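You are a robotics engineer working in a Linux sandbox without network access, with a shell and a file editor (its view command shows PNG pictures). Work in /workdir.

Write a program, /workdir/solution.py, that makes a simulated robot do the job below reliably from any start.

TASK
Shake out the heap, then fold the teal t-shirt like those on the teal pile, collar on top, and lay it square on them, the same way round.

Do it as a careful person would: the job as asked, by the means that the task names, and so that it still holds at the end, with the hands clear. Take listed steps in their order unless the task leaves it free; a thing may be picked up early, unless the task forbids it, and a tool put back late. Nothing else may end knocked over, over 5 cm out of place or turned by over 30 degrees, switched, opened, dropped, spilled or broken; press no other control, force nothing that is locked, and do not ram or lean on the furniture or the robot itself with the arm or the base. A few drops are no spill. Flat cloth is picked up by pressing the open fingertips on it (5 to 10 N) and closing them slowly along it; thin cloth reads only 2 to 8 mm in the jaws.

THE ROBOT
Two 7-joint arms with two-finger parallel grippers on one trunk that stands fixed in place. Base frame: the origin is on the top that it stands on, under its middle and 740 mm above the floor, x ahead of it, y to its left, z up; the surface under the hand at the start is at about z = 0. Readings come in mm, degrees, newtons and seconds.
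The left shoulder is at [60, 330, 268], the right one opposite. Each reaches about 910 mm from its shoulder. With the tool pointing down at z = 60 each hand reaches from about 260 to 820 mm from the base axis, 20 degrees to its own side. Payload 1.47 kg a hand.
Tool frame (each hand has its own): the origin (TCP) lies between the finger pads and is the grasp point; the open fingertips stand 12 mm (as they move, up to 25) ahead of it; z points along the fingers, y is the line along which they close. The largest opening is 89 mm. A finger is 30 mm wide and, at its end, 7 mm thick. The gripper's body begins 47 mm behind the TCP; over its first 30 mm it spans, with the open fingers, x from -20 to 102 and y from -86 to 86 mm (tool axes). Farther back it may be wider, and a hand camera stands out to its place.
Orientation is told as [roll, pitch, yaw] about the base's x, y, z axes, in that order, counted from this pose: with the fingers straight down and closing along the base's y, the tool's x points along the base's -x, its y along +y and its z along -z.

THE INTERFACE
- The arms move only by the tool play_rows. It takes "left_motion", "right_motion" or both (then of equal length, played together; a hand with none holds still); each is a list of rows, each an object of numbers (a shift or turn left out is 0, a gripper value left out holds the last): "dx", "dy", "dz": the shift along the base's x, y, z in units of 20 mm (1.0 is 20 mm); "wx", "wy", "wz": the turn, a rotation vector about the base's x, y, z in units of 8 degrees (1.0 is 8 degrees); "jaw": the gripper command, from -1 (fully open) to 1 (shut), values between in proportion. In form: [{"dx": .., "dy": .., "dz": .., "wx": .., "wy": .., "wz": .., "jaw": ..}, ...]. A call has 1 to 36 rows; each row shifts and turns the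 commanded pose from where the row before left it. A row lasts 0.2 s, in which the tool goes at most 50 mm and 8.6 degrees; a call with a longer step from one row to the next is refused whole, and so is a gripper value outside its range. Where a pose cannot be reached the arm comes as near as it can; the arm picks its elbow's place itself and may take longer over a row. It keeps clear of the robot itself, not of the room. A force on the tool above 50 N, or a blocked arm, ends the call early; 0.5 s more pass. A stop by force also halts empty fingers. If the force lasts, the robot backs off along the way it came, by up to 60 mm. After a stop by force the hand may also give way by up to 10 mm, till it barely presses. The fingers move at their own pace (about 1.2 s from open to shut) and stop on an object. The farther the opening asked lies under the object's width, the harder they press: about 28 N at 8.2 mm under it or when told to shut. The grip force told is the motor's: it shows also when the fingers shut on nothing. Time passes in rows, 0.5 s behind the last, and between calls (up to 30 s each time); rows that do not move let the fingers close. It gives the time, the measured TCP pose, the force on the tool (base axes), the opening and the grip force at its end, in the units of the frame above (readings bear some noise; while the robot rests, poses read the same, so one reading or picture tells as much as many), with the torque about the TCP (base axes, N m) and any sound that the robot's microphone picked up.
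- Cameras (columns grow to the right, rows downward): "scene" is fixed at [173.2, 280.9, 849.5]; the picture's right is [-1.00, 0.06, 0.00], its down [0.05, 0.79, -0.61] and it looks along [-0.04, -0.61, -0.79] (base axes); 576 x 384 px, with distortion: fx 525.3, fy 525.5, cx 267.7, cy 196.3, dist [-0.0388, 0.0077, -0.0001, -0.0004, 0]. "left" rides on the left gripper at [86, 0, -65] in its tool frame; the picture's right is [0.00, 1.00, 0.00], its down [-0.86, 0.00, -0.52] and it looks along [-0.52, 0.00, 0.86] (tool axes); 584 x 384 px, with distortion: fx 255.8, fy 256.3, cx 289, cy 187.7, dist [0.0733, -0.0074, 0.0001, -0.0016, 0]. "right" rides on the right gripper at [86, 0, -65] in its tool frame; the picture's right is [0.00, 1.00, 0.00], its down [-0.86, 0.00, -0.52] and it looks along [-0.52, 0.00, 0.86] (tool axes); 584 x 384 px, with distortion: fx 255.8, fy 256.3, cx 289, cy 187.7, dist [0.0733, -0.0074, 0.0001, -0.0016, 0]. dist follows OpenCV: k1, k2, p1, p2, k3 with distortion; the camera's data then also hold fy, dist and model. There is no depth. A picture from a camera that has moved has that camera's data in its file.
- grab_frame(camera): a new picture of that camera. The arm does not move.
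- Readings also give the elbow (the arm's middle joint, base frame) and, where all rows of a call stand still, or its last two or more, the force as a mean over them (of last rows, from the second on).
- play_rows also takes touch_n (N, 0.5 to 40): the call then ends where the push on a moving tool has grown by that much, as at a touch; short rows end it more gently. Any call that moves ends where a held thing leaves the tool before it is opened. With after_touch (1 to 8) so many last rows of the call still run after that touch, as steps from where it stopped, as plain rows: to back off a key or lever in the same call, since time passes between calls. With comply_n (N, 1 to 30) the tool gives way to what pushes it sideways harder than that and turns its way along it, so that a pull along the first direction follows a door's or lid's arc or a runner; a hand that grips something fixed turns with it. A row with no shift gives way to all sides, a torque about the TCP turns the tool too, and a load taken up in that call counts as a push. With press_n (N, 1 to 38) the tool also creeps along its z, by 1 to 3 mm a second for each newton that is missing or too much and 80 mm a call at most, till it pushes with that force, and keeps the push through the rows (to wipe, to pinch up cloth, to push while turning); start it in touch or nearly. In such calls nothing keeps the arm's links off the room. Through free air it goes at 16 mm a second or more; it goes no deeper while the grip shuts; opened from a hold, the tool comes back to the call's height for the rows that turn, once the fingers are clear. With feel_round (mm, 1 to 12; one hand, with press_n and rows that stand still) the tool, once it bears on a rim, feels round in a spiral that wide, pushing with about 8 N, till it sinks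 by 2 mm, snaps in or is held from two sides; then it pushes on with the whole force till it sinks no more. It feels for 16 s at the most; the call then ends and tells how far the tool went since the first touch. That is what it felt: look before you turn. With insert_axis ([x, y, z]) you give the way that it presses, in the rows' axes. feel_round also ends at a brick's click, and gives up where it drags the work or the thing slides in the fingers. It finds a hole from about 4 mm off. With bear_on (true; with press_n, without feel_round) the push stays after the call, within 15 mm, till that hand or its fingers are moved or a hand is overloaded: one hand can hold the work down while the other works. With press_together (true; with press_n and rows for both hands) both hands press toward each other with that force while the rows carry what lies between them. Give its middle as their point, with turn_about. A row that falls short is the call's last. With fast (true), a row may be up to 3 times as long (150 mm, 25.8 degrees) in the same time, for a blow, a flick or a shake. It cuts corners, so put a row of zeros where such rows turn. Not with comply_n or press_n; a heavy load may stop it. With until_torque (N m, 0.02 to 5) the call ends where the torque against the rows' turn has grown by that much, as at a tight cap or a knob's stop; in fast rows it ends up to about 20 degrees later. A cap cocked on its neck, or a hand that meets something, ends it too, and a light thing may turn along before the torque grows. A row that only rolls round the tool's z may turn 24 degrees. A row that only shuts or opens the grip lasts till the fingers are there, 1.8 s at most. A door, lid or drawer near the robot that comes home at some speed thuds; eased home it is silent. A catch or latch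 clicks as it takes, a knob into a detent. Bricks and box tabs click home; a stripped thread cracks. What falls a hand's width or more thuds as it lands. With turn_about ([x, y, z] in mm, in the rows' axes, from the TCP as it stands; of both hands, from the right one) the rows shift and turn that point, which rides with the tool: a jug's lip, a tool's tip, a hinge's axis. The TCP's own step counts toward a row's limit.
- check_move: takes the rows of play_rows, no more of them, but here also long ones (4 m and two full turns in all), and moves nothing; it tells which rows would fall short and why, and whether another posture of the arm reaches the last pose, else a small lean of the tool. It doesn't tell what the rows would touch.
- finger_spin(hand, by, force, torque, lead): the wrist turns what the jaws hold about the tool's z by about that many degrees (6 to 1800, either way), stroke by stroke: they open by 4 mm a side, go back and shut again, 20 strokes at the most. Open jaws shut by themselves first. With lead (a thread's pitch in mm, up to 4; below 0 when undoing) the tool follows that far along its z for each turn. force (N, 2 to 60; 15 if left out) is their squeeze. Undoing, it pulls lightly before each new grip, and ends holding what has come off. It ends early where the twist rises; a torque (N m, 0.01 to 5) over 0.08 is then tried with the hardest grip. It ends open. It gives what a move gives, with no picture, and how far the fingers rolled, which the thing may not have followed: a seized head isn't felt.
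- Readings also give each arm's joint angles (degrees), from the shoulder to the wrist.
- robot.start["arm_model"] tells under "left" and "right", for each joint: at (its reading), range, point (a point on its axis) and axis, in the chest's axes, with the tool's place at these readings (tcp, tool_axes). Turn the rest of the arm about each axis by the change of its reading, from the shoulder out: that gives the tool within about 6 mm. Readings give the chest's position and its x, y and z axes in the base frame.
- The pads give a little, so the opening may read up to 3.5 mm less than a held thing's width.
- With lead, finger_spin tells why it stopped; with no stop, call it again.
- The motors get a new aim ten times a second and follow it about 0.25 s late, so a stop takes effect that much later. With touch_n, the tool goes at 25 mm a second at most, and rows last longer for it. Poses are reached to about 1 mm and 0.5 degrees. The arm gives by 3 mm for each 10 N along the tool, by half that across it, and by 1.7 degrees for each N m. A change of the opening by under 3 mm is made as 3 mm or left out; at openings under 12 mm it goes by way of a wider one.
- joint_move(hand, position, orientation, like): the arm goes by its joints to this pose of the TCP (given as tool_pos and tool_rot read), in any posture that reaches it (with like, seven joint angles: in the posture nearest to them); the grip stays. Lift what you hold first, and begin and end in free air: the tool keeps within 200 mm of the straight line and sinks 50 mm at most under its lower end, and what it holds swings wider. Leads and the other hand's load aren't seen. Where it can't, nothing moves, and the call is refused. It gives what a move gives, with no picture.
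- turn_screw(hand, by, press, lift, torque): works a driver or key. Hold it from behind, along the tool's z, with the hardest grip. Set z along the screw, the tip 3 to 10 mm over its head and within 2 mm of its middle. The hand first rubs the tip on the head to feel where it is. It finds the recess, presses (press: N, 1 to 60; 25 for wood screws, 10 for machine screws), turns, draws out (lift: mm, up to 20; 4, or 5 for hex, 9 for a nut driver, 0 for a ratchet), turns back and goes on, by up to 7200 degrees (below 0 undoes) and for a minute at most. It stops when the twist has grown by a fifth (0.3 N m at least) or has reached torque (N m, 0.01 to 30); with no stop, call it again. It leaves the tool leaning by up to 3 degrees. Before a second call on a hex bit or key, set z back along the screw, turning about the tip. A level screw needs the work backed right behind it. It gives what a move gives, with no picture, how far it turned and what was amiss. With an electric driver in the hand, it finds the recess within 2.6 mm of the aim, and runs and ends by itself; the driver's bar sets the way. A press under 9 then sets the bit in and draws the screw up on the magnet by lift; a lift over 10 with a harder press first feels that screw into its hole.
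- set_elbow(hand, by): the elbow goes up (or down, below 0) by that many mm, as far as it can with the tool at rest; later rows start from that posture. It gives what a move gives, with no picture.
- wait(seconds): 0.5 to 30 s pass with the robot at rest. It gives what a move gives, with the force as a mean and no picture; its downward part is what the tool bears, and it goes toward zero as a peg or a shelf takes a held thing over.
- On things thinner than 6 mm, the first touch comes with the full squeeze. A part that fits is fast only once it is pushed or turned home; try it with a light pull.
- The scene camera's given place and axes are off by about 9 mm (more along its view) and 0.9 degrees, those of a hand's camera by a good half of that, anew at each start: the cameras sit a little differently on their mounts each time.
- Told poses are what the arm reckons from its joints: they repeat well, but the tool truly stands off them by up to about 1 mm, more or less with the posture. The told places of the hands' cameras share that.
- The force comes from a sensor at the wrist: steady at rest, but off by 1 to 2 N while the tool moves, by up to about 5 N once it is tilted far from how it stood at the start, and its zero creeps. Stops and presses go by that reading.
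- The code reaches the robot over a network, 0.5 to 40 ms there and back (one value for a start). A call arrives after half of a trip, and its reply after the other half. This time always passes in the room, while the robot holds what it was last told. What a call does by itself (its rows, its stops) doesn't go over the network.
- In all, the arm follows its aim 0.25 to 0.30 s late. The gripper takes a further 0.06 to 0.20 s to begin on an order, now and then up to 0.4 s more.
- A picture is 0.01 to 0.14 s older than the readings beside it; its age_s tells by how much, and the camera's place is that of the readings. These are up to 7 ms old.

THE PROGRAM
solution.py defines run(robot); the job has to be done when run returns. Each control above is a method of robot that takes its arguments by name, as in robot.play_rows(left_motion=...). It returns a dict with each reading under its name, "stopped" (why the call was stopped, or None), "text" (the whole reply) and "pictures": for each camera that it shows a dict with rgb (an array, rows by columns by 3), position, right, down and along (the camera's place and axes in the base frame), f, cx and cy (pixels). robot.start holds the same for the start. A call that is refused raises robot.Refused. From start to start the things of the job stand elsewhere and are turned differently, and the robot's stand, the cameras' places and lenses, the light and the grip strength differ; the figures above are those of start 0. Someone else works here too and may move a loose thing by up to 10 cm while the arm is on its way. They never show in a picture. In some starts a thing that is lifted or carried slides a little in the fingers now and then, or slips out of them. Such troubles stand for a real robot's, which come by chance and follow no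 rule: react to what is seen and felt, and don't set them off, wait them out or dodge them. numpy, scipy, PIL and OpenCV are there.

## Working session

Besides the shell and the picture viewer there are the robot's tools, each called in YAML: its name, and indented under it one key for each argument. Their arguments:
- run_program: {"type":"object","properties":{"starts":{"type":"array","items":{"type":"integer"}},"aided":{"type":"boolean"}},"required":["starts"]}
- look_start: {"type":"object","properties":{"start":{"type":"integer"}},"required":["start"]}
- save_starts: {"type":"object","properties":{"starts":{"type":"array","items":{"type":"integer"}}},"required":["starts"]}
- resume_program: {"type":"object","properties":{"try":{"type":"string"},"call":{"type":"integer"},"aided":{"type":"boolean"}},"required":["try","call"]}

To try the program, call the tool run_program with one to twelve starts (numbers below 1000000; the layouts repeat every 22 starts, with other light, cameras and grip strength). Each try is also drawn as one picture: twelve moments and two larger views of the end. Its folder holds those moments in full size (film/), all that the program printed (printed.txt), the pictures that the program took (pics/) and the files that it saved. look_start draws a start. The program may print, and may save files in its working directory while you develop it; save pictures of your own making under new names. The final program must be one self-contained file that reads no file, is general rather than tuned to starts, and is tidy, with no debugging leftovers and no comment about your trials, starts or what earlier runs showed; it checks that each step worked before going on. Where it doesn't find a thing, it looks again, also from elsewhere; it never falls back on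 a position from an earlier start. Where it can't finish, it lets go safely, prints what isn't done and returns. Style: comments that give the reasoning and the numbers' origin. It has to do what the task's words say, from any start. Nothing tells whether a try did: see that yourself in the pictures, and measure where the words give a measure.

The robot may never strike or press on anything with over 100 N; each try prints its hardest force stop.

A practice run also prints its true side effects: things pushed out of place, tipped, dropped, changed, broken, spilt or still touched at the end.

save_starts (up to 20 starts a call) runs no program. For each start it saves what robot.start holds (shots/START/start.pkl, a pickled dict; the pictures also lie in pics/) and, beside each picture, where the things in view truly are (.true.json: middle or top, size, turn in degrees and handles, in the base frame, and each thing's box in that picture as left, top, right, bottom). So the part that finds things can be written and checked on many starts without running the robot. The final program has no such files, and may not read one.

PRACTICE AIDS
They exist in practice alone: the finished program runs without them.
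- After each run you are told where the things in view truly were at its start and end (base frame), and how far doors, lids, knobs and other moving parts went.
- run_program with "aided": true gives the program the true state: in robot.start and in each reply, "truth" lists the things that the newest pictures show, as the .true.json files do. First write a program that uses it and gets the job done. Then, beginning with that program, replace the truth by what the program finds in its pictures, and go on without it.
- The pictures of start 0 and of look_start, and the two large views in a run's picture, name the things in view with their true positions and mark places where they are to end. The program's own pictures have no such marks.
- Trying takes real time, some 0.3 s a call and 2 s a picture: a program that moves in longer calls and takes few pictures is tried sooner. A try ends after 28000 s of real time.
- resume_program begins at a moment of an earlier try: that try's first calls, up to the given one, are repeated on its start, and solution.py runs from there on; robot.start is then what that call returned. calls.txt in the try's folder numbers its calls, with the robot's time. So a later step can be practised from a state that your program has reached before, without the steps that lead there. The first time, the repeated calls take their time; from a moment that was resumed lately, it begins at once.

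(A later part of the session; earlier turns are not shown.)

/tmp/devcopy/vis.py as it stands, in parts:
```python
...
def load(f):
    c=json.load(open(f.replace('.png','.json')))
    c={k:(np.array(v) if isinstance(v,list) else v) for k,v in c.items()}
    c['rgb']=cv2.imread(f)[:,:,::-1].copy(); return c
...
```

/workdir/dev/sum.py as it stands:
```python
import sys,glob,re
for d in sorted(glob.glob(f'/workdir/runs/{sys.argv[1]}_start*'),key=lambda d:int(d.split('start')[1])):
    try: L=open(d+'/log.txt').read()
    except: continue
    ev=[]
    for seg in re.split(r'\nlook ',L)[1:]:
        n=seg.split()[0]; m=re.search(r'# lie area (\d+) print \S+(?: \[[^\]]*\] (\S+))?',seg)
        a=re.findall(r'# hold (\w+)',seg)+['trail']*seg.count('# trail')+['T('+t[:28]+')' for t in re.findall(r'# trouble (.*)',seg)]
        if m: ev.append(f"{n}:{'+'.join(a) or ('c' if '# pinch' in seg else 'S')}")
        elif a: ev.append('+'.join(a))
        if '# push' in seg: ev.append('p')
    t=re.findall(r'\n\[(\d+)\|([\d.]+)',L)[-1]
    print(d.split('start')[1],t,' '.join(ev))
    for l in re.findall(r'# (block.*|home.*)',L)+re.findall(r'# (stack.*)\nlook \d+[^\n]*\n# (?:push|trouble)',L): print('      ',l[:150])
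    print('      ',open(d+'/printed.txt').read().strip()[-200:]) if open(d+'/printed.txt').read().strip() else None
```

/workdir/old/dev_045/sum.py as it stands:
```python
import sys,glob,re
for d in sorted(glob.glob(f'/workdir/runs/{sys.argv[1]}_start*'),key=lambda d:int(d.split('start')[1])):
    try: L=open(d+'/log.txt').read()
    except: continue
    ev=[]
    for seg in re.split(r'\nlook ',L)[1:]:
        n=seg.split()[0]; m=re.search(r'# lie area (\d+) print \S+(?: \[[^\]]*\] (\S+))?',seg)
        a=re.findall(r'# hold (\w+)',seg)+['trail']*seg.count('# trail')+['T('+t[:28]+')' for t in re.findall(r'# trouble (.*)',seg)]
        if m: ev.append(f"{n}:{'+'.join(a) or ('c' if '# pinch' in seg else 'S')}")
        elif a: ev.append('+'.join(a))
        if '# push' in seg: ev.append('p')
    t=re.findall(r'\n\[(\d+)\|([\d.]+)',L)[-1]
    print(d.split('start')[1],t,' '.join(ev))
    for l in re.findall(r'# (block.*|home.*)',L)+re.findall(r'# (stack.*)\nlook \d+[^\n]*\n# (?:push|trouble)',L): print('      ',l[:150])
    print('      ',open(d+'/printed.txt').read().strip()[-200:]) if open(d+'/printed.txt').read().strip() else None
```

run_program:
  starts: [2,4,6,8,11,13,14,15,16,17,20,21]
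  aided: true

```text
start 2: the program ran to its end; ended at 431 s after 214 calls; force stops 0; side effects: none; picture: runs/045_start2/film.png
truly, at the start (base frame, mm): teal t-shirt middle [120.0, -152.0, 35.0], its own corners (two of the hem, then the upper outer ends) [[145.0, -213.0, 1.0], [97.0, -162.0, 1.0], [130.0, -45.0, 1.0], [159.0, -128.0, 1.0]], the middle of its top edge [141.0, -137.0, 77.0], 17% lying open; towel middle [337.0, -28.0, 27.0], its own corners [[277.0, -28.0, 1.0], [339.0, -98.0, 19.0], [274.0, -50.0, 50.0], [343.0, 95.0, 1.0]], 22% lying open; winder leaflet middle [535.0, -243.0, 133.0], turned -90.0 degrees; box leaflet middle [535.0, 207.0, 133.0], turned -90.0 degrees; folded teal t-shirt middle [90.0, -528.0, 31.0], turned -88.0 degrees; folded teal t-shirt middle [99.0, -522.0, 10.0], turned -90.0 degrees
truly, at the end (base frame, mm): teal t-shirt middle [72.0, -502.0, 53.0], its own corners (two of the hem, then the upper outer ends) [[181.0, -464.0, 52.0], [185.0, -529.0, 45.0], [113.0, -449.0, 62.0], [105.0, -549.0, 51.0]], the middle of its top edge [201.0, -482.0, 52.0], 27% lying open; winder leaflet middle [535.0, -243.0, 133.0], turned -90.0 degrees; towel middle [335.0, -7.0, 18.0], its own corners [[263.0, 63.0, 1.0], [262.0, -81.0, 10.0], [300.0, -39.0, 21.0], [399.0, 103.0, 1.0]], 26% lying open; folded teal t-shirt middle [86.0, -504.0, 31.0], turned -84.0 degrees; folded teal t-shirt middle [96.0, -495.0, 10.0], turned -88.0 degrees

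start 4: the program ran to its end; ended at 517 s after 239 calls; force stops 0; side effects: none; picture: runs/045_start4/film.png
truly, at the start (base frame, mm): teal t-shirt middle [210.0, -227.0, 36.0], its own corners (two of the hem, then the upper outer ends) [[137.0, -223.0, 3.0], [222.0, -206.0, 20.0], [226.0, -328.0, 1.0], [156.0, -150.0, 1.0]], the middle of its top edge [303.0, -275.0, 3.0], 17% lying open; box leaflet middle [635.0, 107.0, 133.0], turned -90.0 degrees; towel middle [437.0, -129.0, 27.0], its own corners [[377.0, -128.0, 1.0], [439.0, -198.0, 19.0], [374.0, -150.0, 50.0], [443.0, -5.0, 1.0]], 22% lying open; folded teal t-shirt middle [174.0, -565.0, 31.0], turned -117.0 degrees; folded teal t-shirt middle [184.0, -561.0, 10.0], turned -119.0 degrees; winder leaflet middle [635.0, -343.0, 133.0], turned -90.0 degrees
truly, at the end (base frame, mm): teal t-shirt middle [165.0, -536.0, 54.0], its own corners (two of the hem, then the upper outer ends) [[300.0, -510.0, 59.0], [246.0, -623.0, 54.0], [221.0, -511.0, 68.0], [168.0, -582.0, 50.0]], the middle of its top edge [274.0, -577.0, 49.0], 27% lying open; towel middle [443.0, -111.0, 15.0], its own corners [[428.0, -22.0, 1.0], [393.0, -175.0, 11.0], [404.0, -144.0, 32.0], [474.0, -2.0, 1.0]], 25% lying open; winder leaflet middle [635.0, -343.0, 133.0], turned -90.0 degrees; folded teal t-shirt middle [172.0, -543.0, 31.0], turned -117.0 degrees; folded teal t-shirt middle [181.0, -539.0, 10.0], turned -120.0 degrees

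start 6: the program ran to its end; ended at 431 s after 214 calls; force stops 0; side effects: none; picture: runs/045_start6/film.png
truly, at the start (base frame, mm): teal t-shirt middle [120.0, -152.0, 35.0], its own corners (two of the hem, then the upper outer ends) [[144.0, -213.0, 1.0], [97.0, -162.0, 1.0], [130.0, -45.0, 1.0], [159.0, -128.0, 1.0]], the middle of its top edge [141.0, -137.0, 77.0], 17% lying open; towel middle [337.0, -29.0, 27.0], its own corners [[277.0, -28.0, 1.0], [339.0, -98.0, 19.0], [274.0, -50.0, 50.0], [343.0, 95.0, 1.0]], 22% lying open; winder leaflet middle [535.0, -243.0, 133.0], turned -90.0 degrees; folded teal t-shirt middle [90.0, -571.0, 31.0], turned -80.0 degrees; box leaflet middle [535.0, 207.0, 133.0], turned -90.0 degrees; folded teal t-shirt middle [101.0, -559.0, 10.0], turned -83.0 degrees
truly, at the end (base frame, mm): teal t-shirt middle [90.0, -551.0, 54.0], its own corners (two of the hem, then the upper outer ends) [[186.0, -474.0, 52.0], [211.0, -562.0, 48.0], [118.0, -491.0, 62.0], [86.0, -577.0, 49.0]], the middle of its top edge [207.0, -513.0, 48.0], 27% lying open; winder leaflet middle [535.0, -243.0, 133.0], turned -90.0 degrees; towel middle [336.0, -19.0, 17.0], its own corners [[298.0, 76.0, 1.0], [302.0, -110.0, 15.0], [310.0, -43.0, 34.0], [364.0, 94.0, 1.0]], 26% lying open; folded teal t-shirt middle [95.0, -553.0, 31.0], turned -70.0 degrees; folded teal t-shirt middle [103.0, -540.0, 10.0], turned -73.0 degrees

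start 8: the program ran to its end; ended at 755 s after 345 calls; force stops 0; side effects: none; picture: runs/045_start8/film.png
truly, at the start (base frame, mm): teal t-shirt middle [152.0, -91.0, 36.0], its own corners (two of the hem, then the upper outer ends) [[227.0, -95.0, 2.0], [140.0, -112.0, 20.0], [136.0, 10.0, 1.0], [206.0, -168.0, 1.0]], the middle of its top edge [59.0, -43.0, 3.0], 17% lying open; towel middle [387.0, 21.0, 27.0], its own corners [[327.0, 22.0, 1.0], [389.0, -48.0, 19.0], [324.0, 0.0, 50.0], [393.0, 145.0, 1.0]], 22% lying open; winder leaflet middle [585.0, -193.0, 133.0], turned -90.0 degrees; box leaflet middle [585.0, 257.0, 133.0], turned -90.0 degrees; folded teal t-shirt middle [149.0, -527.0, 31.0], turned -87.0 degrees; folded teal t-shirt middle [159.0, -521.0, 10.0], turned -90.0 degrees
truly, at the end (base frame, mm): teal t-shirt middle [140.0, -510.0, 55.0], its own corners (two of the hem, then the upper outer ends) [[222.0, -403.0, 52.0], [264.0, -527.0, 51.0], [156.0, -461.0, 67.0], [161.0, -568.0, 51.0]], the middle of its top edge [243.0, -459.0, 54.0], 26% lying open; winder leaflet middle [585.0, -193.0, 133.0], turned -90.0 degrees; folded teal t-shirt middle [158.0, -510.0, 31.0], turned -73.0 degrees; folded teal t-shirt middle [164.0, -497.0, 10.0], turned -75.0 degrees; towel middle [389.0, 33.0, 17.0], its own corners [[326.0, 78.0, 1.0], [299.0, -44.0, 12.0], [356.0, -4.0, 20.0], [431.0, 122.0, 1.0]], 26% lying open

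start 11: the program ran to its end; ended at 473 s after 215 calls; force stops 0; side effects: none; picture: runs/045_start11/film.png
truly, at the start (base frame, mm): teal t-shirt middle [192.0, -116.0, 35.0], its own corners (two of the hem, then the upper outer ends) [[168.0, -55.0, 1.0], [215.0, -106.0, 1.0], [182.0, -223.0, 1.0], [153.0, -140.0, 1.0]], the middle of its top edge [171.0, -131.0, 77.0], 17% lying open; towel middle [437.0, -29.0, 27.0], its own corners [[377.0, -28.0, 1.0], [439.0, -98.0, 19.0], [374.0, -50.0, 50.0], [443.0, 95.0, 1.0]], 22% lying open; folded teal t-shirt middle [266.0, -508.0, 31.0], turned -107.0 degrees; folded teal t-shirt middle [275.0, -508.0, 10.0], turned -110.0 degrees; winder leaflet middle [635.0, -243.0, 133.0], turned -90.0 degrees; box leaflet middle [635.0, 207.0, 133.0], turned -90.0 degrees
truly, at the end (base frame, mm): teal t-shirt middle [264.0, -515.0, 54.0], its own corners (two of the hem, then the upper outer ends) [[381.0, -469.0, 54.0], [362.0, -584.0, 57.0], [323.0, -479.0, 62.0], [260.0, -538.0, 48.0]], the middle of its top edge [376.0, -542.0, 54.0], 26% lying open; folded teal t-shirt middle [271.0, -521.0, 31.0], turned -106.0 degrees; folded teal t-shirt middle [281.0, -521.0, 10.0], turned -109.0 degrees; winder leaflet middle [635.0, -243.0, 133.0], turned -90.0 degrees; towel middle [440.0, -16.0, 17.0], its own corners [[418.0, 83.0, 1.0], [410.0, -71.0, 2.0], [403.0, -55.0, 29.0], [457.0, 88.0, 1.0]], 26% lying open

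start 13: the program ran to its end; ended at 441 s after 207 calls; force stops 0; side effects: none; picture: runs/045_start13/film.png
truly, at the start (base frame, mm): teal t-shirt middle [120.0, -152.0, 35.0], its own corners (two of the hem, then the upper outer ends) [[145.0, -213.0, 1.0], [97.0, -162.0, 1.0], [130.0, -45.0, 1.0], [159.0, -128.0, 1.0]], the middle of its top edge [141.0, -137.0, 77.0], 17% lying open; folded teal t-shirt middle [101.0, -546.0, 31.0], turned -58.0 degrees; folded teal t-shirt middle [106.0, -538.0, 10.0], turned -60.0 degrees; towel middle [337.0, -28.0, 27.0], its own corners [[277.0, -28.0, 1.0], [339.0, -98.0, 19.0], [274.0, -50.0, 50.0], [343.0, 95.0, 1.0]], 22% lying open; winder leaflet middle [535.0, -243.0, 133.0], turned -90.0 degrees; box leaflet middle [535.0, 207.0, 133.0], turned -90.0 degrees
truly, at the end (base frame, mm): teal t-shirt middle [81.0, -553.0, 56.0], its own corners (two of the hem, then the upper outer ends) [[150.0, -504.0, 48.0], [155.0, -506.0, 45.0], [104.0, -483.0, 68.0], [118.0, -556.0, 53.0]], the middle of its top edge [211.0, -494.0, 51.0], 29% lying open; winder leaflet middle [535.0, -243.0, 133.0], turned -90.0 degrees; towel middle [342.0, -12.0, 17.0], its own corners [[257.0, 47.0, 4.0], [294.0, -93.0, 5.0], [300.0, -52.0, 29.0], [371.0, 97.0, 1.0]], 25% lying open; folded teal t-shirt middle [93.0, -557.0, 31.0], turned -55.0 degrees; folded teal t-shirt middle [96.0, -548.0, 10.0], turned -57.0 degrees

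start 14: the program ran to its end; ended at 459 s after 212 calls; force stops 0; side effects: none; picture: runs/045_start14/film.png
truly, at the start (base frame, mm): teal t-shirt middle [210.0, -127.0, 36.0], its own corners (two of the hem, then the upper outer ends) [[137.0, -123.0, 3.0], [222.0, -106.0, 20.0], [226.0, -228.0, 1.0], [156.0, -50.0, 1.0]], the middle of its top edge [303.0, -175.0, 3.0], 17% lying open; folded teal t-shirt middle [243.0, -501.0, 31.0], turned -97.0 degrees; towel middle [437.0, -28.0, 27.0], its own corners [[377.0, -28.0, 1.0], [439.0, -98.0, 19.0], [374.0, -50.0, 50.0], [443.0, 95.0, 1.0]], 22% lying open; folded teal t-shirt middle [252.0, -504.0, 10.0], turned -100.0 degrees; winder leaflet middle [635.0, -243.0, 133.0], turned -90.0 degrees
truly, at the end (base frame, mm): teal t-shirt middle [229.0, -481.0, 55.0], its own corners (two of the hem, then the upper outer ends) [[348.0, -421.0, 52.0], [336.0, -540.0, 52.0], [261.0, -446.0, 65.0], [228.0, -462.0, 48.0]], the middle of its top edge [343.0, -489.0, 53.0], 28% lying open; folded teal t-shirt middle [241.0, -484.0, 31.0], turned -96.0 degrees; folded teal t-shirt middle [249.0, -487.0, 10.0], turned -99.0 degrees; winder leaflet middle [635.0, -243.0, 133.0], turned -90.0 degrees; towel middle [444.0, -14.0, 18.0], its own corners [[359.0, 64.0, 1.0], [430.0, -68.0, 10.0], [404.0, -40.0, 24.0], [486.0, 94.0, 1.0]], 23% lying open

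start 15: the program ran to its end; ended at 700 s after 342 calls; force stops 0; side effects: none; picture: runs/045_start15/film.png
truly, at the start (base frame, mm): teal t-shirt middle [220.0, -152.0, 35.0], its own corners (two of the hem, then the upper outer ends) [[245.0, -213.0, 1.0], [197.0, -162.0, 1.0], [230.0, -45.0, 1.0], [259.0, -128.0, 1.0]], the middle of its top edge [241.0, -137.0, 77.0], 17% lying open; towel middle [437.0, -28.0, 27.0], its own corners [[377.0, -28.0, 1.0], [439.0, -98.0, 19.0], [374.0, -50.0, 50.0], [443.0, 95.0, 1.0]], 22% lying open; folded teal t-shirt middle [235.0, -498.0, 31.0], turned -93.0 degrees; folded teal t-shirt middle [244.0, -498.0, 10.0], turned -96.0 degrees; winder leaflet middle [635.0, -243.0, 133.0], turned -90.0 degrees; box leaflet middle [635.0, 207.0, 133.0], turned -90.0 degrees
truly, at the end (base frame, mm): teal t-shirt middle [243.0, 42.0, 7.0], its own corners (two of the hem, then the upper outer ends) [[160.0, -191.0, 4.0], [352.0, -187.0, 3.0], [442.0, 129.0, 1.0], [221.0, 147.0, 12.0]], the middle of its top edge [195.0, 240.0, 2.0], 74% lying open; folded teal t-shirt middle [235.0, -498.0, 31.0], turned -93.0 degrees; folded teal t-shirt middle [244.0, -498.0, 10.0], turned -96.0 degrees; winder leaflet middle [635.0, -243.0, 133.0], turned -90.0 degrees; towel middle [444.0, -15.0, 19.0], its own corners [[364.0, 42.0, 28.0], [408.0, -66.0, 5.0], [416.0, -72.0, 22.0], [443.0, 98.0, 1.0]], 27% lying open
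Not done: the shirt didn't come to lie folded on the pile

start 16: the program ran to its end; ended at 752 s after 378 calls; force stops 0; side effects: none; picture: runs/045_start16/film.png
truly, at the start (base frame, mm): teal t-shirt middle [102.0, -141.0, 36.0], its own corners (two of the hem, then the upper outer ends) [[177.0, -145.0, 2.0], [90.0, -162.0, 20.0], [86.0, -40.0, 1.0], [156.0, -218.0, 1.0]], the middle of its top edge [9.0, -93.0, 3.0], 17% lying open; towel middle [337.0, -28.0, 27.0], its own corners [[277.0, -28.0, 1.0], [339.0, -98.0, 19.0], [274.0, -50.0, 50.0], [343.0, 95.0, 1.0]], 22% lying open; winder leaflet middle [535.0, -243.0, 133.0], turned -90.0 degrees; box leaflet middle [535.0, 207.0, 133.0], turned -90.0 degrees; folded teal t-shirt middle [131.0, -534.0, 31.0], turned -85.0 degrees; folded teal t-shirt middle [144.0, -526.0, 10.0], turned -87.0 degrees
truly, at the end (base frame, mm): teal t-shirt middle [123.0, -504.0, 53.0], its own corners (two of the hem, then the upper outer ends) [[226.0, -433.0, 53.0], [251.0, -503.0, 48.0], [146.0, -445.0, 66.0], [166.0, -545.0, 51.0]], the middle of its top edge [228.0, -448.0, 54.0], 27% lying open; winder leaflet middle [535.0, -243.0, 133.0], turned -90.0 degrees; towel middle [339.0, -12.0, 17.0], its own corners [[277.0, 79.0, 1.0], [311.0, -111.0, 1.0], [310.0, -34.0, 20.0], [351.0, 98.0, 1.0]], 26% lying open; folded teal t-shirt middle [133.0, -503.0, 31.0], turned -69.0 degrees; folded teal t-shirt middle [140.0, -492.0, 10.0], turned -71.0 degrees

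start 17: the program ran to its end; ended at 703 s after 328 calls; force stops 0; side effects: none; picture: runs/045_start17/film.png
truly, at the start (base frame, mm): teal t-shirt middle [210.0, -227.0, 36.0], its own corners (two of the hem, then the upper outer ends) [[137.0, -223.0, 3.0], [222.0, -206.0, 20.0], [226.0, -328.0, 1.0], [156.0, -150.0, 1.0]], the middle of its top edge [303.0, -275.0, 3.0], 17% lying open; box leaflet middle [635.0, 107.0, 133.0], turned -90.0 degrees; towel middle [437.0, -129.0, 27.0], its own corners [[377.0, -128.0, 1.0], [439.0, -198.0, 19.0], [374.0, -150.0, 50.0], [443.0, -5.0, 1.0]], 22% lying open; folded teal t-shirt middle [179.0, -574.0, 31.0], turned -115.0 degrees; folded teal t-shirt middle [189.0, -569.0, 10.0], turned -118.0 degrees; winder leaflet middle [635.0, -343.0, 133.0], turned -90.0 degrees
truly, at the end (base frame, mm): teal t-shirt middle [256.0, -18.0, 11.0], its own corners (two of the hem, then the upper outer ends) [[496.0, 103.0, 5.0], [442.0, -132.0, 2.0], [186.0, -129.0, 38.0], [161.0, 215.0, 17.0]], the middle of its top edge [218.0, -59.0, 11.0], 55% lying open; towel middle [442.0, -116.0, 23.0], its own corners [[415.0, -28.0, 29.0], [393.0, -119.0, 15.0], [410.0, -159.0, 35.0], [461.0, -5.0, 12.0]], 24% lying open; winder leaflet middle [635.0, -343.0, 133.0], turned -90.0 degrees; folded teal t-shirt middle [179.0, -574.0, 31.0], turned -115.0 degrees; folded teal t-shirt middle [189.0, -569.0, 10.0], turned -118.0 degrees
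Not done: the shirt didn't come to lie folded on the pile

start 20: the program ran to its end; ended at 838 s after 397 calls; force stops 0; side effects: none; picture: runs/045_start20/film.png
truly, at the start (base frame, mm): teal t-shirt middle [220.0, -52.0, 35.0], its own corners (two of the hem, then the upper outer ends) [[244.0, -113.0, 1.0], [197.0, -62.0, 1.0], [230.0, 55.0, 1.0], [259.0, -28.0, 1.0]], the middle of its top edge [241.0, -37.0, 77.0], 17% lying open; towel middle [437.0, 71.0, 27.0], its own corners [[377.0, 72.0, 1.0], [439.0, 2.0, 19.0], [374.0, 50.0, 50.0], [443.0, 195.0, 1.0]], 22% lying open; folded teal t-shirt middle [294.0, -419.0, 31.0], turned -93.0 degrees; folded teal t-shirt middle [303.0, -419.0, 10.0], turned -95.0 degrees; winder leaflet middle [635.0, -143.0, 133.0], turned -90.0 degrees; box leaflet middle [635.0, 307.0, 133.0], turned -90.0 degrees
truly, at the end (base frame, mm): teal t-shirt middle [306.0, -362.0, 54.0], its own corners (two of the hem, then the upper outer ends) [[334.0, -221.0, 51.0], [422.0, -304.0, 48.0], [294.0, -301.0, 67.0], [257.0, -348.0, 50.0]], the middle of its top edge [377.0, -271.0, 49.0], 28% lying open; folded teal t-shirt middle [319.0, -360.0, 31.0], turned -42.0 degrees; folded teal t-shirt middle [319.0, -350.0, 10.0], turned -45.0 degrees; winder leaflet middle [635.0, -143.0, 133.0], turned -90.0 degrees
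Not done: the shirt didn't come to lie folded on the pile

start 21: the program ran to its end; ended at 819 s after 382 calls; force stops 0; side effects: none; picture: runs/045_start21/film.png
truly, at the start (base frame, mm): teal t-shirt middle [202.0, -41.0, 36.0], its own corners (two of the hem, then the upper outer ends) [[277.0, -45.0, 2.0], [190.0, -62.0, 20.0], [186.0, 60.0, 1.0], [256.0, -118.0, 1.0]], the middle of its top edge [109.0, 7.0, 3.0], 17% lying open; towel middle [437.0, 72.0, 27.0], its own corners [[377.0, 72.0, 1.0], [439.0, 2.0, 19.0], [374.0, 50.0, 50.0], [443.0, 195.0, 1.0]], 22% lying open; folded teal t-shirt middle [287.0, -464.0, 31.0], turned -69.0 degrees; folded teal t-shirt middle [295.0, -453.0, 10.0], turned -72.0 degrees; winder leaflet middle [635.0, -143.0, 133.0], turned -90.0 degrees; box leaflet middle [635.0, 307.0, 133.0], turned -90.0 degrees
truly, at the end (base frame, mm): teal t-shirt middle [248.0, 5.0, 6.0], its own corners (two of the hem, then the upper outer ends) [[145.0, -161.0, 22.0], [384.0, -216.0, 23.0], [482.0, 109.0, 7.0], [233.0, 109.0, 18.0]], the middle of its top edge [222.0, 220.0, 2.0], 76% lying open; folded teal t-shirt middle [289.0, -467.0, 31.0], turned -70.0 degrees; folded teal t-shirt middle [298.0, -455.0, 10.0], turned -73.0 degrees; winder leaflet middle [635.0, -143.0, 133.0], turned -90.0 degrees
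Not done: the shirt didn't come to lie folded on the pile
```

```bash
cd /workdir; python3 dev/sum.py 045; python3 dev/top.py 045:2,4,6,8,11,13,14,16,20:-3 -c 3
```

```text
2 ('2315', '430.9') 12:trail 13:c 14:c 15:hem 16:shoulder 17:side 18:flip 19:fold 20:S half p p p
       block <[274.  99.] 90.0 [476. 190.]> fill 0.99 out 9 gear [83.1  9.7] [66 39 52  7 25 17]
       home <[  79. -502.] 3.5 [222. 197.]> <[  93. -528.] 0.2 [222. 197.]>
       stack <[ 274. -276.] 88.2 [241. 198.]> fill 0.99 out 11 gear [-41.5  11.6] <[ 275. -275.] 89.7 [222. 197.]> 17.89
4 ('2692', '516.9') 12:trail 13:c 14:trail 15:c 16:c 17:hem 18:shoulder 19:flip 20:fold 21:S half p p p p p p
       block <[377. 102.] 89.5 [461. 190.]> fill 0.98 out 10 gear [88.   8.7] [12 39 58 33  7 13]
       home <[ 168. -538.] -29.2 [222. 197.]> <[ 174. -565.] -28.6 [222. 197.]>
       stack <[ 375. -262.] 89.9 [231. 200.]> fill 0.99 out 11 gear [-35.6  10.2] <[ 380. -259.] 88.4 [222. 197.]> 12.56
6 ('2405', '431.4') 12:trail 13:c 14:c 15:hem 16:shoulder 17:flip 18:flip 19:fold 20:S half p p p
       block <[279.  96.] 90.0 [474. 188.]> fill 1.00 out 9 gear [88.   4.2] [56 52 52  4  7  3]
       home <[  94. -552.] 16.4 [222. 197.]> <[  93. -571.] 7.5 [222. 197.]>
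       stack <[ 278. -275.] 89.4 [238. 200.]> fill 0.99 out 10 gear [-37.2   5.6] <[ 279. -276.] 90.4 [222. 197.]> 19.24
8 ('3615', '755.2') 12:trail 13:c 14:side 15:fold 16:S half p T(a move ended early: stopped ) p 24:trail 25:c 26:trail 27:c 28:c 29:c 30:shoulder 31:flip 32:fold 33:S half p p p p p
       block <[322. 101.] 90.0 [472. 190.]> fill 0.99 out 9 gear [82.4 11.6] [46 39 52 15 27 23]
       block <[325. 103.] 89.0 [458. 188.]> fill 0.99 out 11 gear [83.7 12.5] [27 53 62 17 22 27]
       home <[ 147. -510.] 13.6 [222. 197.]> <[ 153. -529.] 1.8 [222. 197.]>
       stack <[ 320. -272.] 91.1 [238. 201.]> fill 0.99 out 11 gear [-40.4  14.2] <[ 324. -267.] 89.6 [222. 197.]> 14.39
       stack <[ 319. -260.] 90.2 [231. 196.]> fill 1.00 out 7 gear [-37.3  14.3] <[ 322. -253.] 89.7 [222. 197.]> 14.24
11 ('2438', '473.2') 12:trail 13:c 14:hem 15:shoulder 16:flip 17:c 18:flip 19:fold 20:S half p p p p
       block <[379. 104.] 91.0 [459. 183.]> fill 0.99 out 11 gear [85.6  6.4] [18 79 67 15 16  5]
       home <[ 265. -520.] -20.2 [222. 197.]> <[ 264. -509.] -19.5 [222. 197.]>
       stack <[ 383. -257.] 89.0 [231. 198.]> fill 1.00 out 13 gear [-34.4   7.8] <[ 386. -251.] 89.0 [222. 197.]> 16.5
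13 ('2368', '440.9') 12:trail 13:c 14:c 15:hem 16:shoulder 17:flip 18:flip 19:fold 20:S half p p p
       block <[270. 105.] 90.0 [476. 198.]> fill 0.96 out 11 gear [75.1 -4.8] [66 12 64 55 53 35]
       home <[  94. -552.] 29.6 [222. 197.]> <[ 103. -548.] 29.9 [222. 197.]>
       stack <[ 266. -258.] 86.6 [245. 208.]> fill 0.98 out 6 gear [-45.5  -6.7] <[ 270. -265.] 89.6 [222. 197.]> 22.27
14 ('2361', '459.4') 12:trail 13:c 14:hem 15:shoulder 16:flip 17:side 18:flip 19:fold 20:S half p p p p
       block <[379. 105.] 90.0 [460. 196.]> fill 0.98 out 9 gear [94.3 -6.9] [16  1 54 22 16 43]
       home <[ 234. -484.] -5.1 [222. 197.]> <[ 241. -502.] -9.1 [222. 197.]>
       stack <[ 377. -262.] 91.5 [232. 210.]> fill 1.00 out 4 gear [-34.3  -3.9] <[ 379. -255.] 90.5 [222. 197.]> 14.13
15 ('4124', '700.3') 12:trail 13:c 14:c 15:hem+T(no room to lay the shirt dow) 16:trail 17:c 18:c 19:side 20:c 21:shoulder 22:c 23:trail 24:c 25:c 26:hem 27:shoulder 28:side 29:fold 30:strip 31:side 32:S
       Not done: the shirt didn't come to lie folded on the pile
16 ('3958', '751.8') 12:trail 13:c 14:trail 15:c 16:side 17:side 18:side 19:flip 20:c 21:c 22:side 23:c 24:trail 25:c 26:side 27:side 28:flip 29:fold 30:S half p p p p
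       block <[277. 100.] 89.0 [465. 188.]> fill 0.99 out 10 gear [87.4 17.1] [ 9 53 62  8  9 43]
       home <[ 128. -503.] 17.8 [222. 197.]> <[ 135. -536.] 3.3 [222. 197.]>
       stack <[ 269. -269.] 89.0 [233. 199.]> fill 1.00 out 10 gear [-35.8  16.7] <[ 272. -265.] 89.5 [222. 197.]> 10.64
17 ('4049', '703.1') 12:trail 13:c 14:c 15:c 16:shoulder 17:c 18:trail 19:c 20:hem 21:shoulder 22:side 23:flip 24:c 25:c 26:c 27:side 28:side 29:trail 30:c 31:c 32:S
       Not done: the shirt didn't come to lie folded on the pile
20 ('4157', '837.6') 12:trail 13:c 14:hem 15:shoulder 16:flip 17:flip 18:fold 19:S half T(a move ended early: stopped ) p 26:trail 27:trail 28:c 29:c 30:hem 31:shoulder 32:flip 33:fold 34:strip 35:flip 36:fold 37:S half T(a move ended early: stopped ) p
       block <[376. 102.] 89.5 [469. 201.]> fill 1.00 out 8 gear [84.7 -3.8] [32 28 49  5 19 31]
       block <[385. 101.] 90.0 [464. 179.]> fill 1.00 out 9 gear [93.6  6.7] [  5 104  53   4  13   6]
       block <[384. 102.] 88.5 [463. 194.]> fill 0.97 out 10 gear [92.3 -7.8] [ 2 10 58 40  8 46]
       stack <[ 368. -257.] 90.0 [237. 210.]> fill 1.00 out 8 gear [-36.2  -3.1] <[ 373. -255.] 87.5 [222. 197.]> 14.57
       stack <[ 370. -261.] 91.1 [233. 206.]> fill 1.00 out 7 gear [-37.8  -4.3] <[ 374. -257.] 87.1 [222. 197.]> 15.07
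       Not done: the shirt didn't come to lie folded on the pile
21 ('4330', '819.0') 12:trail 13:c 14:hem 15:shoulder 16:flip 17:flip 18:fold 19:S half T(a move ended early: stopped ) p 26:trail 27:c 28:hem 29:shoulder 30:c 31:c 32:c 33:trail 34:c 35:hem 36:shoulder 37:side 38:S
       block <[379. 100.] 90.0 [470. 196.]> fill 0.99 out 9 gear [84.3 -4.8] [36  1 53 11 20 35]
       stack <[ 376. -268.] 90.1 [231. 202.]> fill 1.00 out 8 gear [-36.2  -4.2] <[ 380. -264.] 90.1 [222. 197.]> 11.38
       Not done: the shirt didn't come to lie folded on the pile
```

View /workdir/pics/a.png

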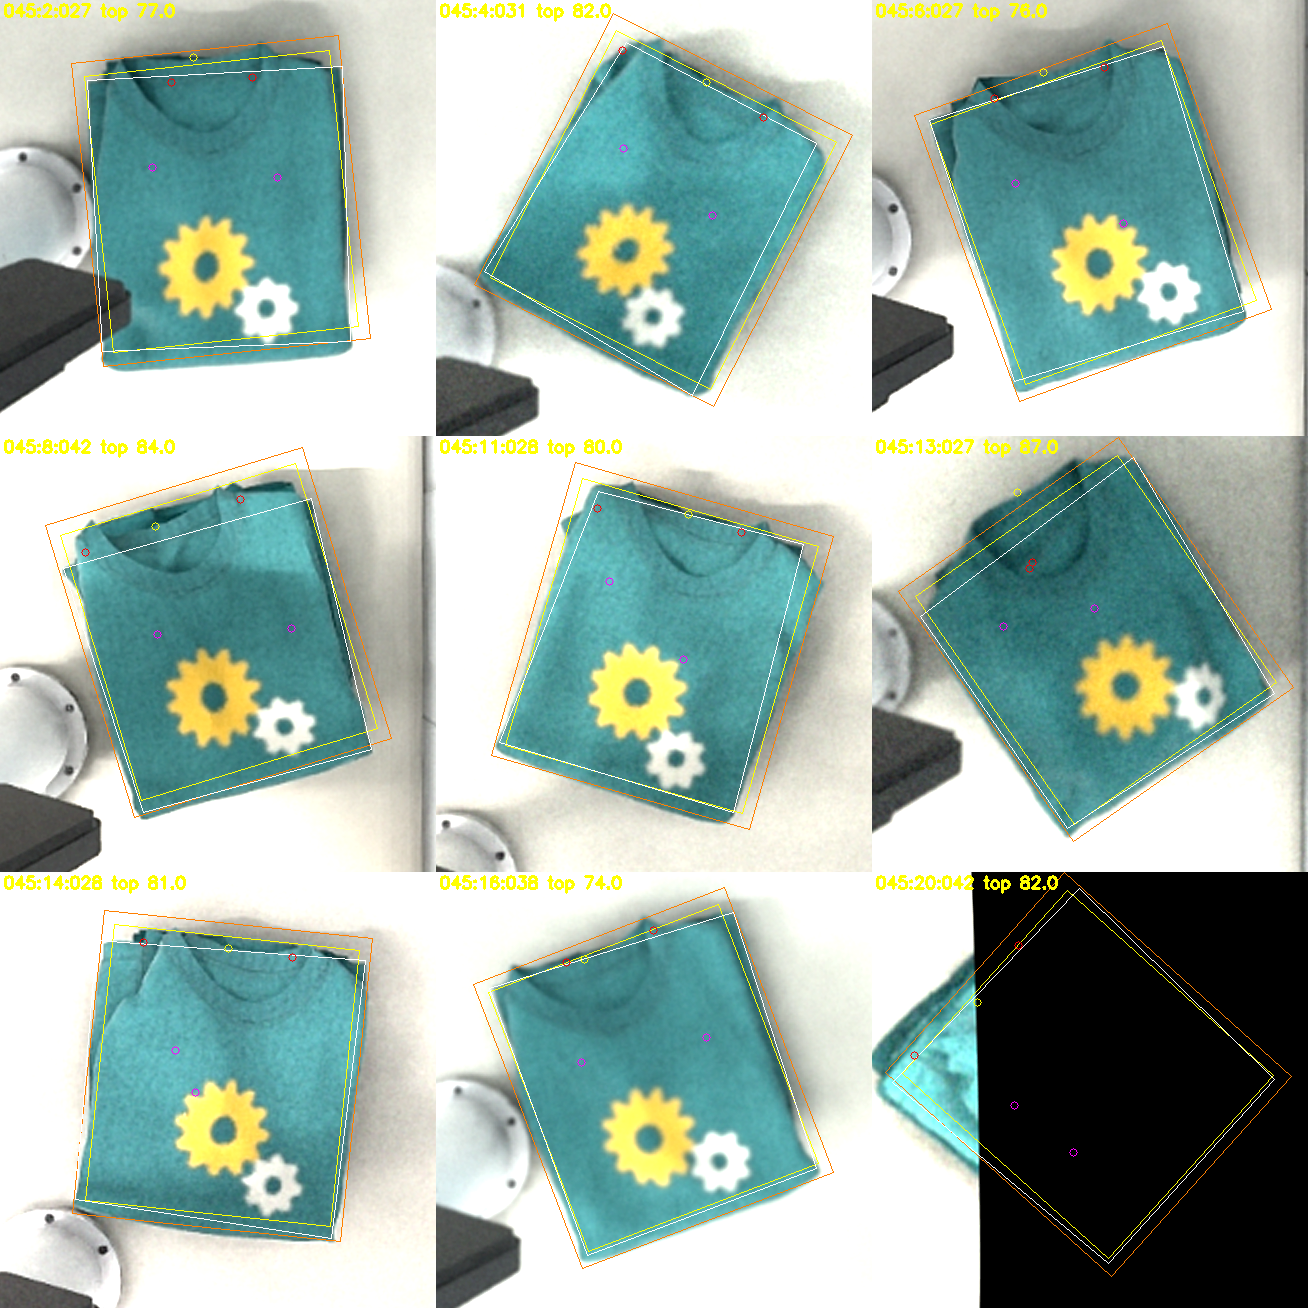

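```bash
cd /workdir; for s in 8 20 21; do echo == $s; grep -n -B16 -A3 "# trouble a move" runs/045_start$s/log.txt | cut -c1-220 | head -24; done
```

```text
== 8
294-look 21 c121 [[285, -245, 50], [344, -246, 47], [275, -326, 65], [362, -363, 51]] neck [293.0, -240.0, 51.0] 0.27
295-# stack <[ 319. -357.] 90.1 [237. 200.]> fill 1.00 out 12 gear [-40.4  14. ] <[ 323. -352.] 89.6 [222. 197.]> 15.37
296-# push <[ 319. -357.] 90.1 [222. 197.]> [ 0. 30. -1.]
297-[1300|262.3|c123] play 29 {}
298-     l <[329. 400. 400.] 90 [  0. -20.]> F [-0.7, 0.1, -0.3] gap 88.7 0.1 [-32, -30, 0, 117, 18, 103, -119]
299-     r <[ 381. -185.   31.] -270 [  0. -12.]> F [0.2, -0.6, 0.3] gap 30.0 0.0 [-8, 7, 36, 148, -26, 35, 140]
300-[1315|264.9|c124] play 10 {}
301-     l <[329. 400. 400.] 90 [  0. -20.]> F [-0.6, 0.5, -0.5] gap 88.7 0.0 [-32, -30, 0, 117, 18, 103, -119]
302-     r <[ 407. -228.   32.] -279 [ -2. -12.]> F [0.1, -0.4, 0.3] gap 30.0 0.0 [-11, 8, 30, 145, -25, 36, 141]
303-[1316|266.7|c125] play 6 {}
304-     l <[329. 400. 400.] 90 [  0. -20.]> F [-0.4, 0.3, -0.1] gap 88.7 0.0 [-32, -30, 0, 117, 18, 103, -119]
305-     r <[ 406. -228.  220.] -279 [ -2. -12.]> F [-0.1, -0.6, 0.1] gap 30.0 0.1 [-9, -18, 29, 134, -2, 67, 119]
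306-[1322|273.4|c126] play 26 {}
307-     l <[329. 400. 400.] 90 [  0. -20.]> F [-0.7, 0.5, -0.4] gap 88.7 0.0 [-32, -30, 0, 117, 18, 103, -119]
308-     r <[ 316. -425.  379.] -94 [ 2. 30.]> F [0.1, -0.6, 0.2] gap 88.7 0.1 [50, -67, -48, 121, -16, 102, -70]
309-  !!  ['the right forearm leant on something, up to 41 N', 'hardest press of base, trunk or arm so far: 41 N', 'stopped in row 26 (right hand): the arm was blocked (forearm on something outside); the commanded pose i
310:# trouble a move ended early: stopped in row 26 (right hand): the arm was blocked (forearm on something outside); the commanded pose is now the measured one
311-[1323|274.1|c127] play 1 {}
312-     l <[329. 400. 400.] 90 [  0. -20.]> F [-0.7, 0.4, -0.3] gap 88.7 0.1 [-32, -30, 0, 117, 18, 103, -119]
313-     r <[ 316. -425.  379.] -94 [ 2. 30.]> F [0.2, -0.5, 0.3] gap 88.7 0.1 [50, -67, -48, 121, -16, 102, -70]
== 20
394-# stack <[ 368. -257.] 90.0 [237. 210.]> fill 1.00 out 8 gear [-36.2  -3.1] <[ 373. -255.] 87.5 [222. 197.]> 14.57
395-look 23 c160 [[304, -149, 53], [407, -149, 48], [316, -213, 68], [355, -268, 46]] neck [372.0, -137.0, 47.0] 0.28
396-# push <[ 373. -255.] 87.5 [222. 197.]> [  0. 120.  -1.]
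397-[1913|340.9|c162] play 29 {}
398-     l <[329. 400. 400.] 90 [  0. -20.]> F [0.4, -0.1, 0.2] gap 88.8 0.1 [-32, -30, 0, 117, 18, 103, -119]
399-     r <[442. -86.  31.] -273 [ -1. -12.]> F [-0.6, -0.4, -0.2] gap 30.0 0.0 [5, 25, 32, 124, -31, 48, 152]
400-[1963|346.1|c163] play 23 {}
401-     l <[329. 400. 400.] 90 [  0. -20.]> F [0.4, -0.1, 0.3] gap 88.8 0.0 [-32, -30, 0, 117, 18, 103, -119]
402-     r <[ 488. -281.   32.] -312 [-8. -9.]> F [-0.2, -0.6, 0.1] gap 30.0 0.1 [-11, 20, 21, 127, -21, 45, 157]
403-[1964|347.9|c164] play 6 {}
404-     l <[329. 400. 400.] 90 [  0. -20.]> F [0.3, -0.2, 0.3] gap 88.8 0.1 [-32, -30, 0, 117, 18, 103, -119]
405-     r <[ 488. -280.  221.] -312 [-8. -9.]> F [-0.3, -0.4, 0.2] gap 30.0 0.0 [-12, 0, 23, 116, -8, 73, 145]
406-[1970|354.9|c165] play 30 {}
407-     l <[329. 400. 400.] 90 [  0. -20.]> F [0.4, 0.0, 0.4] gap 88.8 0.2 [-32, -30, 0, 117, 18, 103, -118]
408-     r <[ 327. -404.  381.] -112 [ 7. 23.]> F [-0.3, -0.2, -0.1] gap 88.8 0.0 [39, -59, -40, 126, -13, 93, -59]
409-  !!  ['the right forearm leant on something, up to 33 N', 'hardest press of base, trunk or arm so far: 33 N', 'stopped in row 29 (right hand): the arm was blocked (forearm on something outside); the commanded pose i
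410:# trouble a move ended early: stopped in row 29 (right hand): the arm was blocked (forearm on something outside); the commanded pose is now the measured one
411-[1971|355.7|c166] play 1 {}
412-     l <[329. 400. 400.] 90 [  0. -20.]> F [0.3, 0.0, 0.3] gap 88.8 0.0 [-32, -30, 0, 117, 18, 103, -118]
413-     r <[ 327. -404.  381.] -112 [ 7. 23.]> F [-0.2, -0.1, 0.0] gap 88.8 0.2 [39, -59, -40, 126, -13, 93, -59]
--
1075-[4061|793.7|c374] play 29 {}
1076-     l <[330. 400. 399.] 90 [ -0. -20.]> F [0.5, -0.4, 0.4] gap 88.4 0.0 [-30, -30, 0, 117, 18, 103, -118]
1077-     r <[442. -88.  32.] -273 [ -1. -12.]> F [-0.3, -0.1, 0.0] gap 30.3 0.2 [3, 25, 34, 124, -32, 48, 152]
== 21
394-# stack <[ 376. -268.] 90.1 [231. 202.]> fill 1.00 out 8 gear [-36.2  -4.2] <[ 380. -264.] 90.1 [222. 197.]> 11.38
395-look 23 c160 [[316, -161, 49], [411, -179, 46], [325, -234, 69], [371, -272, 46]] neck [363.0, -152.0, 45.0] 0.27
396-# push <[ 380. -264.] 90.1 [222. 197.]> [  0.  120.   -0.5]
397-[1839|339.2|c162] play 29 {}
398-     l <[330. 400. 400.] 90 [  0. -20.]> F [-0.4, -0.1, 0.0] gap 88.7 0.1 [-32, -30, 0, 117, 18, 103, -119]
399-     r <[411. -92.  32.] -270 [  0. -12.]> F [-0.2, -0.6, 0.8] gap 30.4 0.0 [-4, 23, 42, 130, -36, 47, 154]
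400-[1872|343.4|c163] play 18 {}
401-     l <[330. 400. 400.] 90 [  0. -20.]> F [-0.1, 0.1, -0.1] gap 88.7 0.0 [-32, -30, 0, 117, 18, 103, -119]
402-     r <[ 447. -230.   32.] -290 [ -4. -11.]> F [-0.1, -0.7, 0.7] gap 30.4 0.0 [-18, 16, 36, 136, -29, 42, 150]
403-[1873|345.3|c164] play 6 {}
404-     l <[330. 400. 400.] 90 [  0. -20.]> F [-0.2, -0.3, 0.0] gap 88.7 0.0 [-32, -30, 0, 117, 18, 103, -119]
405-     r <[ 447. -230.  220.] -290 [ -4. -11.]> F [-0.4, -0.8, 0.6] gap 30.4 0.1 [-20, -9, 38, 125, -4, 69, 128]
406-[1878|352.2|c165] play 28 {}
407-     l <[330. 400. 400.] 90 [  0. -20.]> F [-0.4, -0.1, 0.0] gap 88.7 0.1 [-32, -30, 0, 117, 18, 103, -119]
408-     r <[ 355. -420.  380.] -103 [ 4. 26.]> F [0.4, 0.3, -0.8] gap 88.7 0.0 [41, -51, -47, 120, -9, 93, -73]
409-  !!  ['the right forearm leant on something, up to 55 N', 'hardest press of base, trunk or arm so far: 52 N', 'stopped in row 28 (right hand): the arm was blocked (forearm on something outside); the commanded pose i
410:# trouble a move ended early: stopped in row 28 (right hand): the arm was blocked (forearm on something outside); the commanded pose is now the measured one
411-[1879|352.9|c166] play 1 {}
412-     l <[330. 400. 400.] 90 [  0. -20.]> F [-0.3, -0.2, 0.1] gap 88.7 0.1 [-32, -30, 0, 117, 18, 103, -119]
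413-     r <[ 355. -420.  380.] -103 [ 4. 26.]> F [0.8, 0.6, -0.7] gap 88.7 0.0 [41, -51, -47, 120, -9, 93, -73]
```

```bash
cd /workdir/dev; cat elbow.py; python3 -c "
import pickle;P=pickle.load(open('piles.pkl','rb'));print({k:(v[2],round(v[3])) for k,v in P.items()})"; grep -l "leant on" ../runs/0[34]*/log.txt; grep -h "leant on" ../runs/0[234]*/log.txt | cut -c1-200
```

```text
"""lowest y of the right arm's elbow at each logged call"""
import sys,re,glob,pickle; sys.path.insert(0,'/workdir/dev')
from a_base import *
st=pickle.load(open('/workdir/shots/0/start.pkl','rb')); C=Chain(st['arm_model']['right'],np.array(st['chest position']))
for d in sorted(glob.glob(f'/workdir/runs/{sys.argv[1]}_start*')):
    out=[]; call=None
    for l in open(d+'/log.txt'):
        m=re.match(r'\[\d+\|[\d.]+\|c(\d+)',l)
        if m: call=m.group(1)
        m=re.match(r'\s+r (<.*>) F.*\[([-\d, ]+)\]$',l)
        if m:
            q=np.array(eval(m.group(2)),float); p=C.forward(q)[3]
            out.append((round(p[:,1].min()),int(p[:,1].argmin()),call,m.group(1),q.astype(int).tolist()))
    out.sort(); print(d[-7:],out[:2])
{0: (489, -695), 1: (489, -695), 2: (439, -745), 3: (539, -845), 4: (539, -845), 5: (539, -645), 6: (439, -745), 7: (539, -645), 8: (489, -695), 9: (539, -745), 10: (439, -745), 11: (539, -745), 12: (539, -845), 13: (439, -745), 14: (539, -745), 15: (539, -745), 16: (439, -745), 17: (539, -845), 18: (539, -745), 19: (439, -745), 20: (539, -645), 21: (539, -645)}
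../runs/045_start20/log.txt
../runs/045_start21/log.txt
../runs/045_start8/log.txt
  !!  ['the right forearm leant on something, up to 155 N', 'hardest press of base, trunk or arm so far: 155 N', 'stopped in row 16 (right hand): the arm was blocked (forearm on something outside); th
  !!  ['the right forearm leant on something, up to 97 N', 'hardest press of base, trunk or arm so far: 155 N', 'stopped in row 5 (right hand): the arm was blocked (forearm on something outside); the 
  !!  ['the right forearm leant on something, up to 60 N', 'hardest press of base, trunk or arm so far: 155 N', 'stopped in row 4 (right hand): the arm was blocked (forearm on something outside); the 
  !!  ['the right forearm leant on something, up to 252 N', 'hardest press of base, trunk or arm so far: 250 N', 'stopped in row 6 (right hand): the arm was blocked (forearm on something outside); the
  !!  ['the right forearm leant on something, up to 52 N', 'hardest press of base, trunk or arm so far: 250 N', 'stopped in row 3 (right hand): the arm was blocked (forearm on something outside); the 
  !!  ['the right forearm leant on something, up to 33 N', 'hardest press of base, trunk or arm so far: 33 N', 'stopped in row 29 (right hand): the arm was blocked (forearm on something outside); the 
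  !!  ['the right forearm leant on something, up to 42 N', 'hardest press of base, trunk or arm so far: 41 N', 'stopped in row 30 (right hand): the arm was blocked (forearm on something outside); the 
  !!  ['the right forearm leant on something, up to 55 N', 'hardest press of base, trunk or arm so far: 52 N', 'stopped in row 28 (right hand): the arm was blocked (forearm on something outside); the 
  !!  ['the right forearm leant on something, up to 41 N', 'hardest press of base, trunk or arm so far: 41 N', 'stopped in row 26 (right hand): the arm was blocked (forearm on something outside); the 
```

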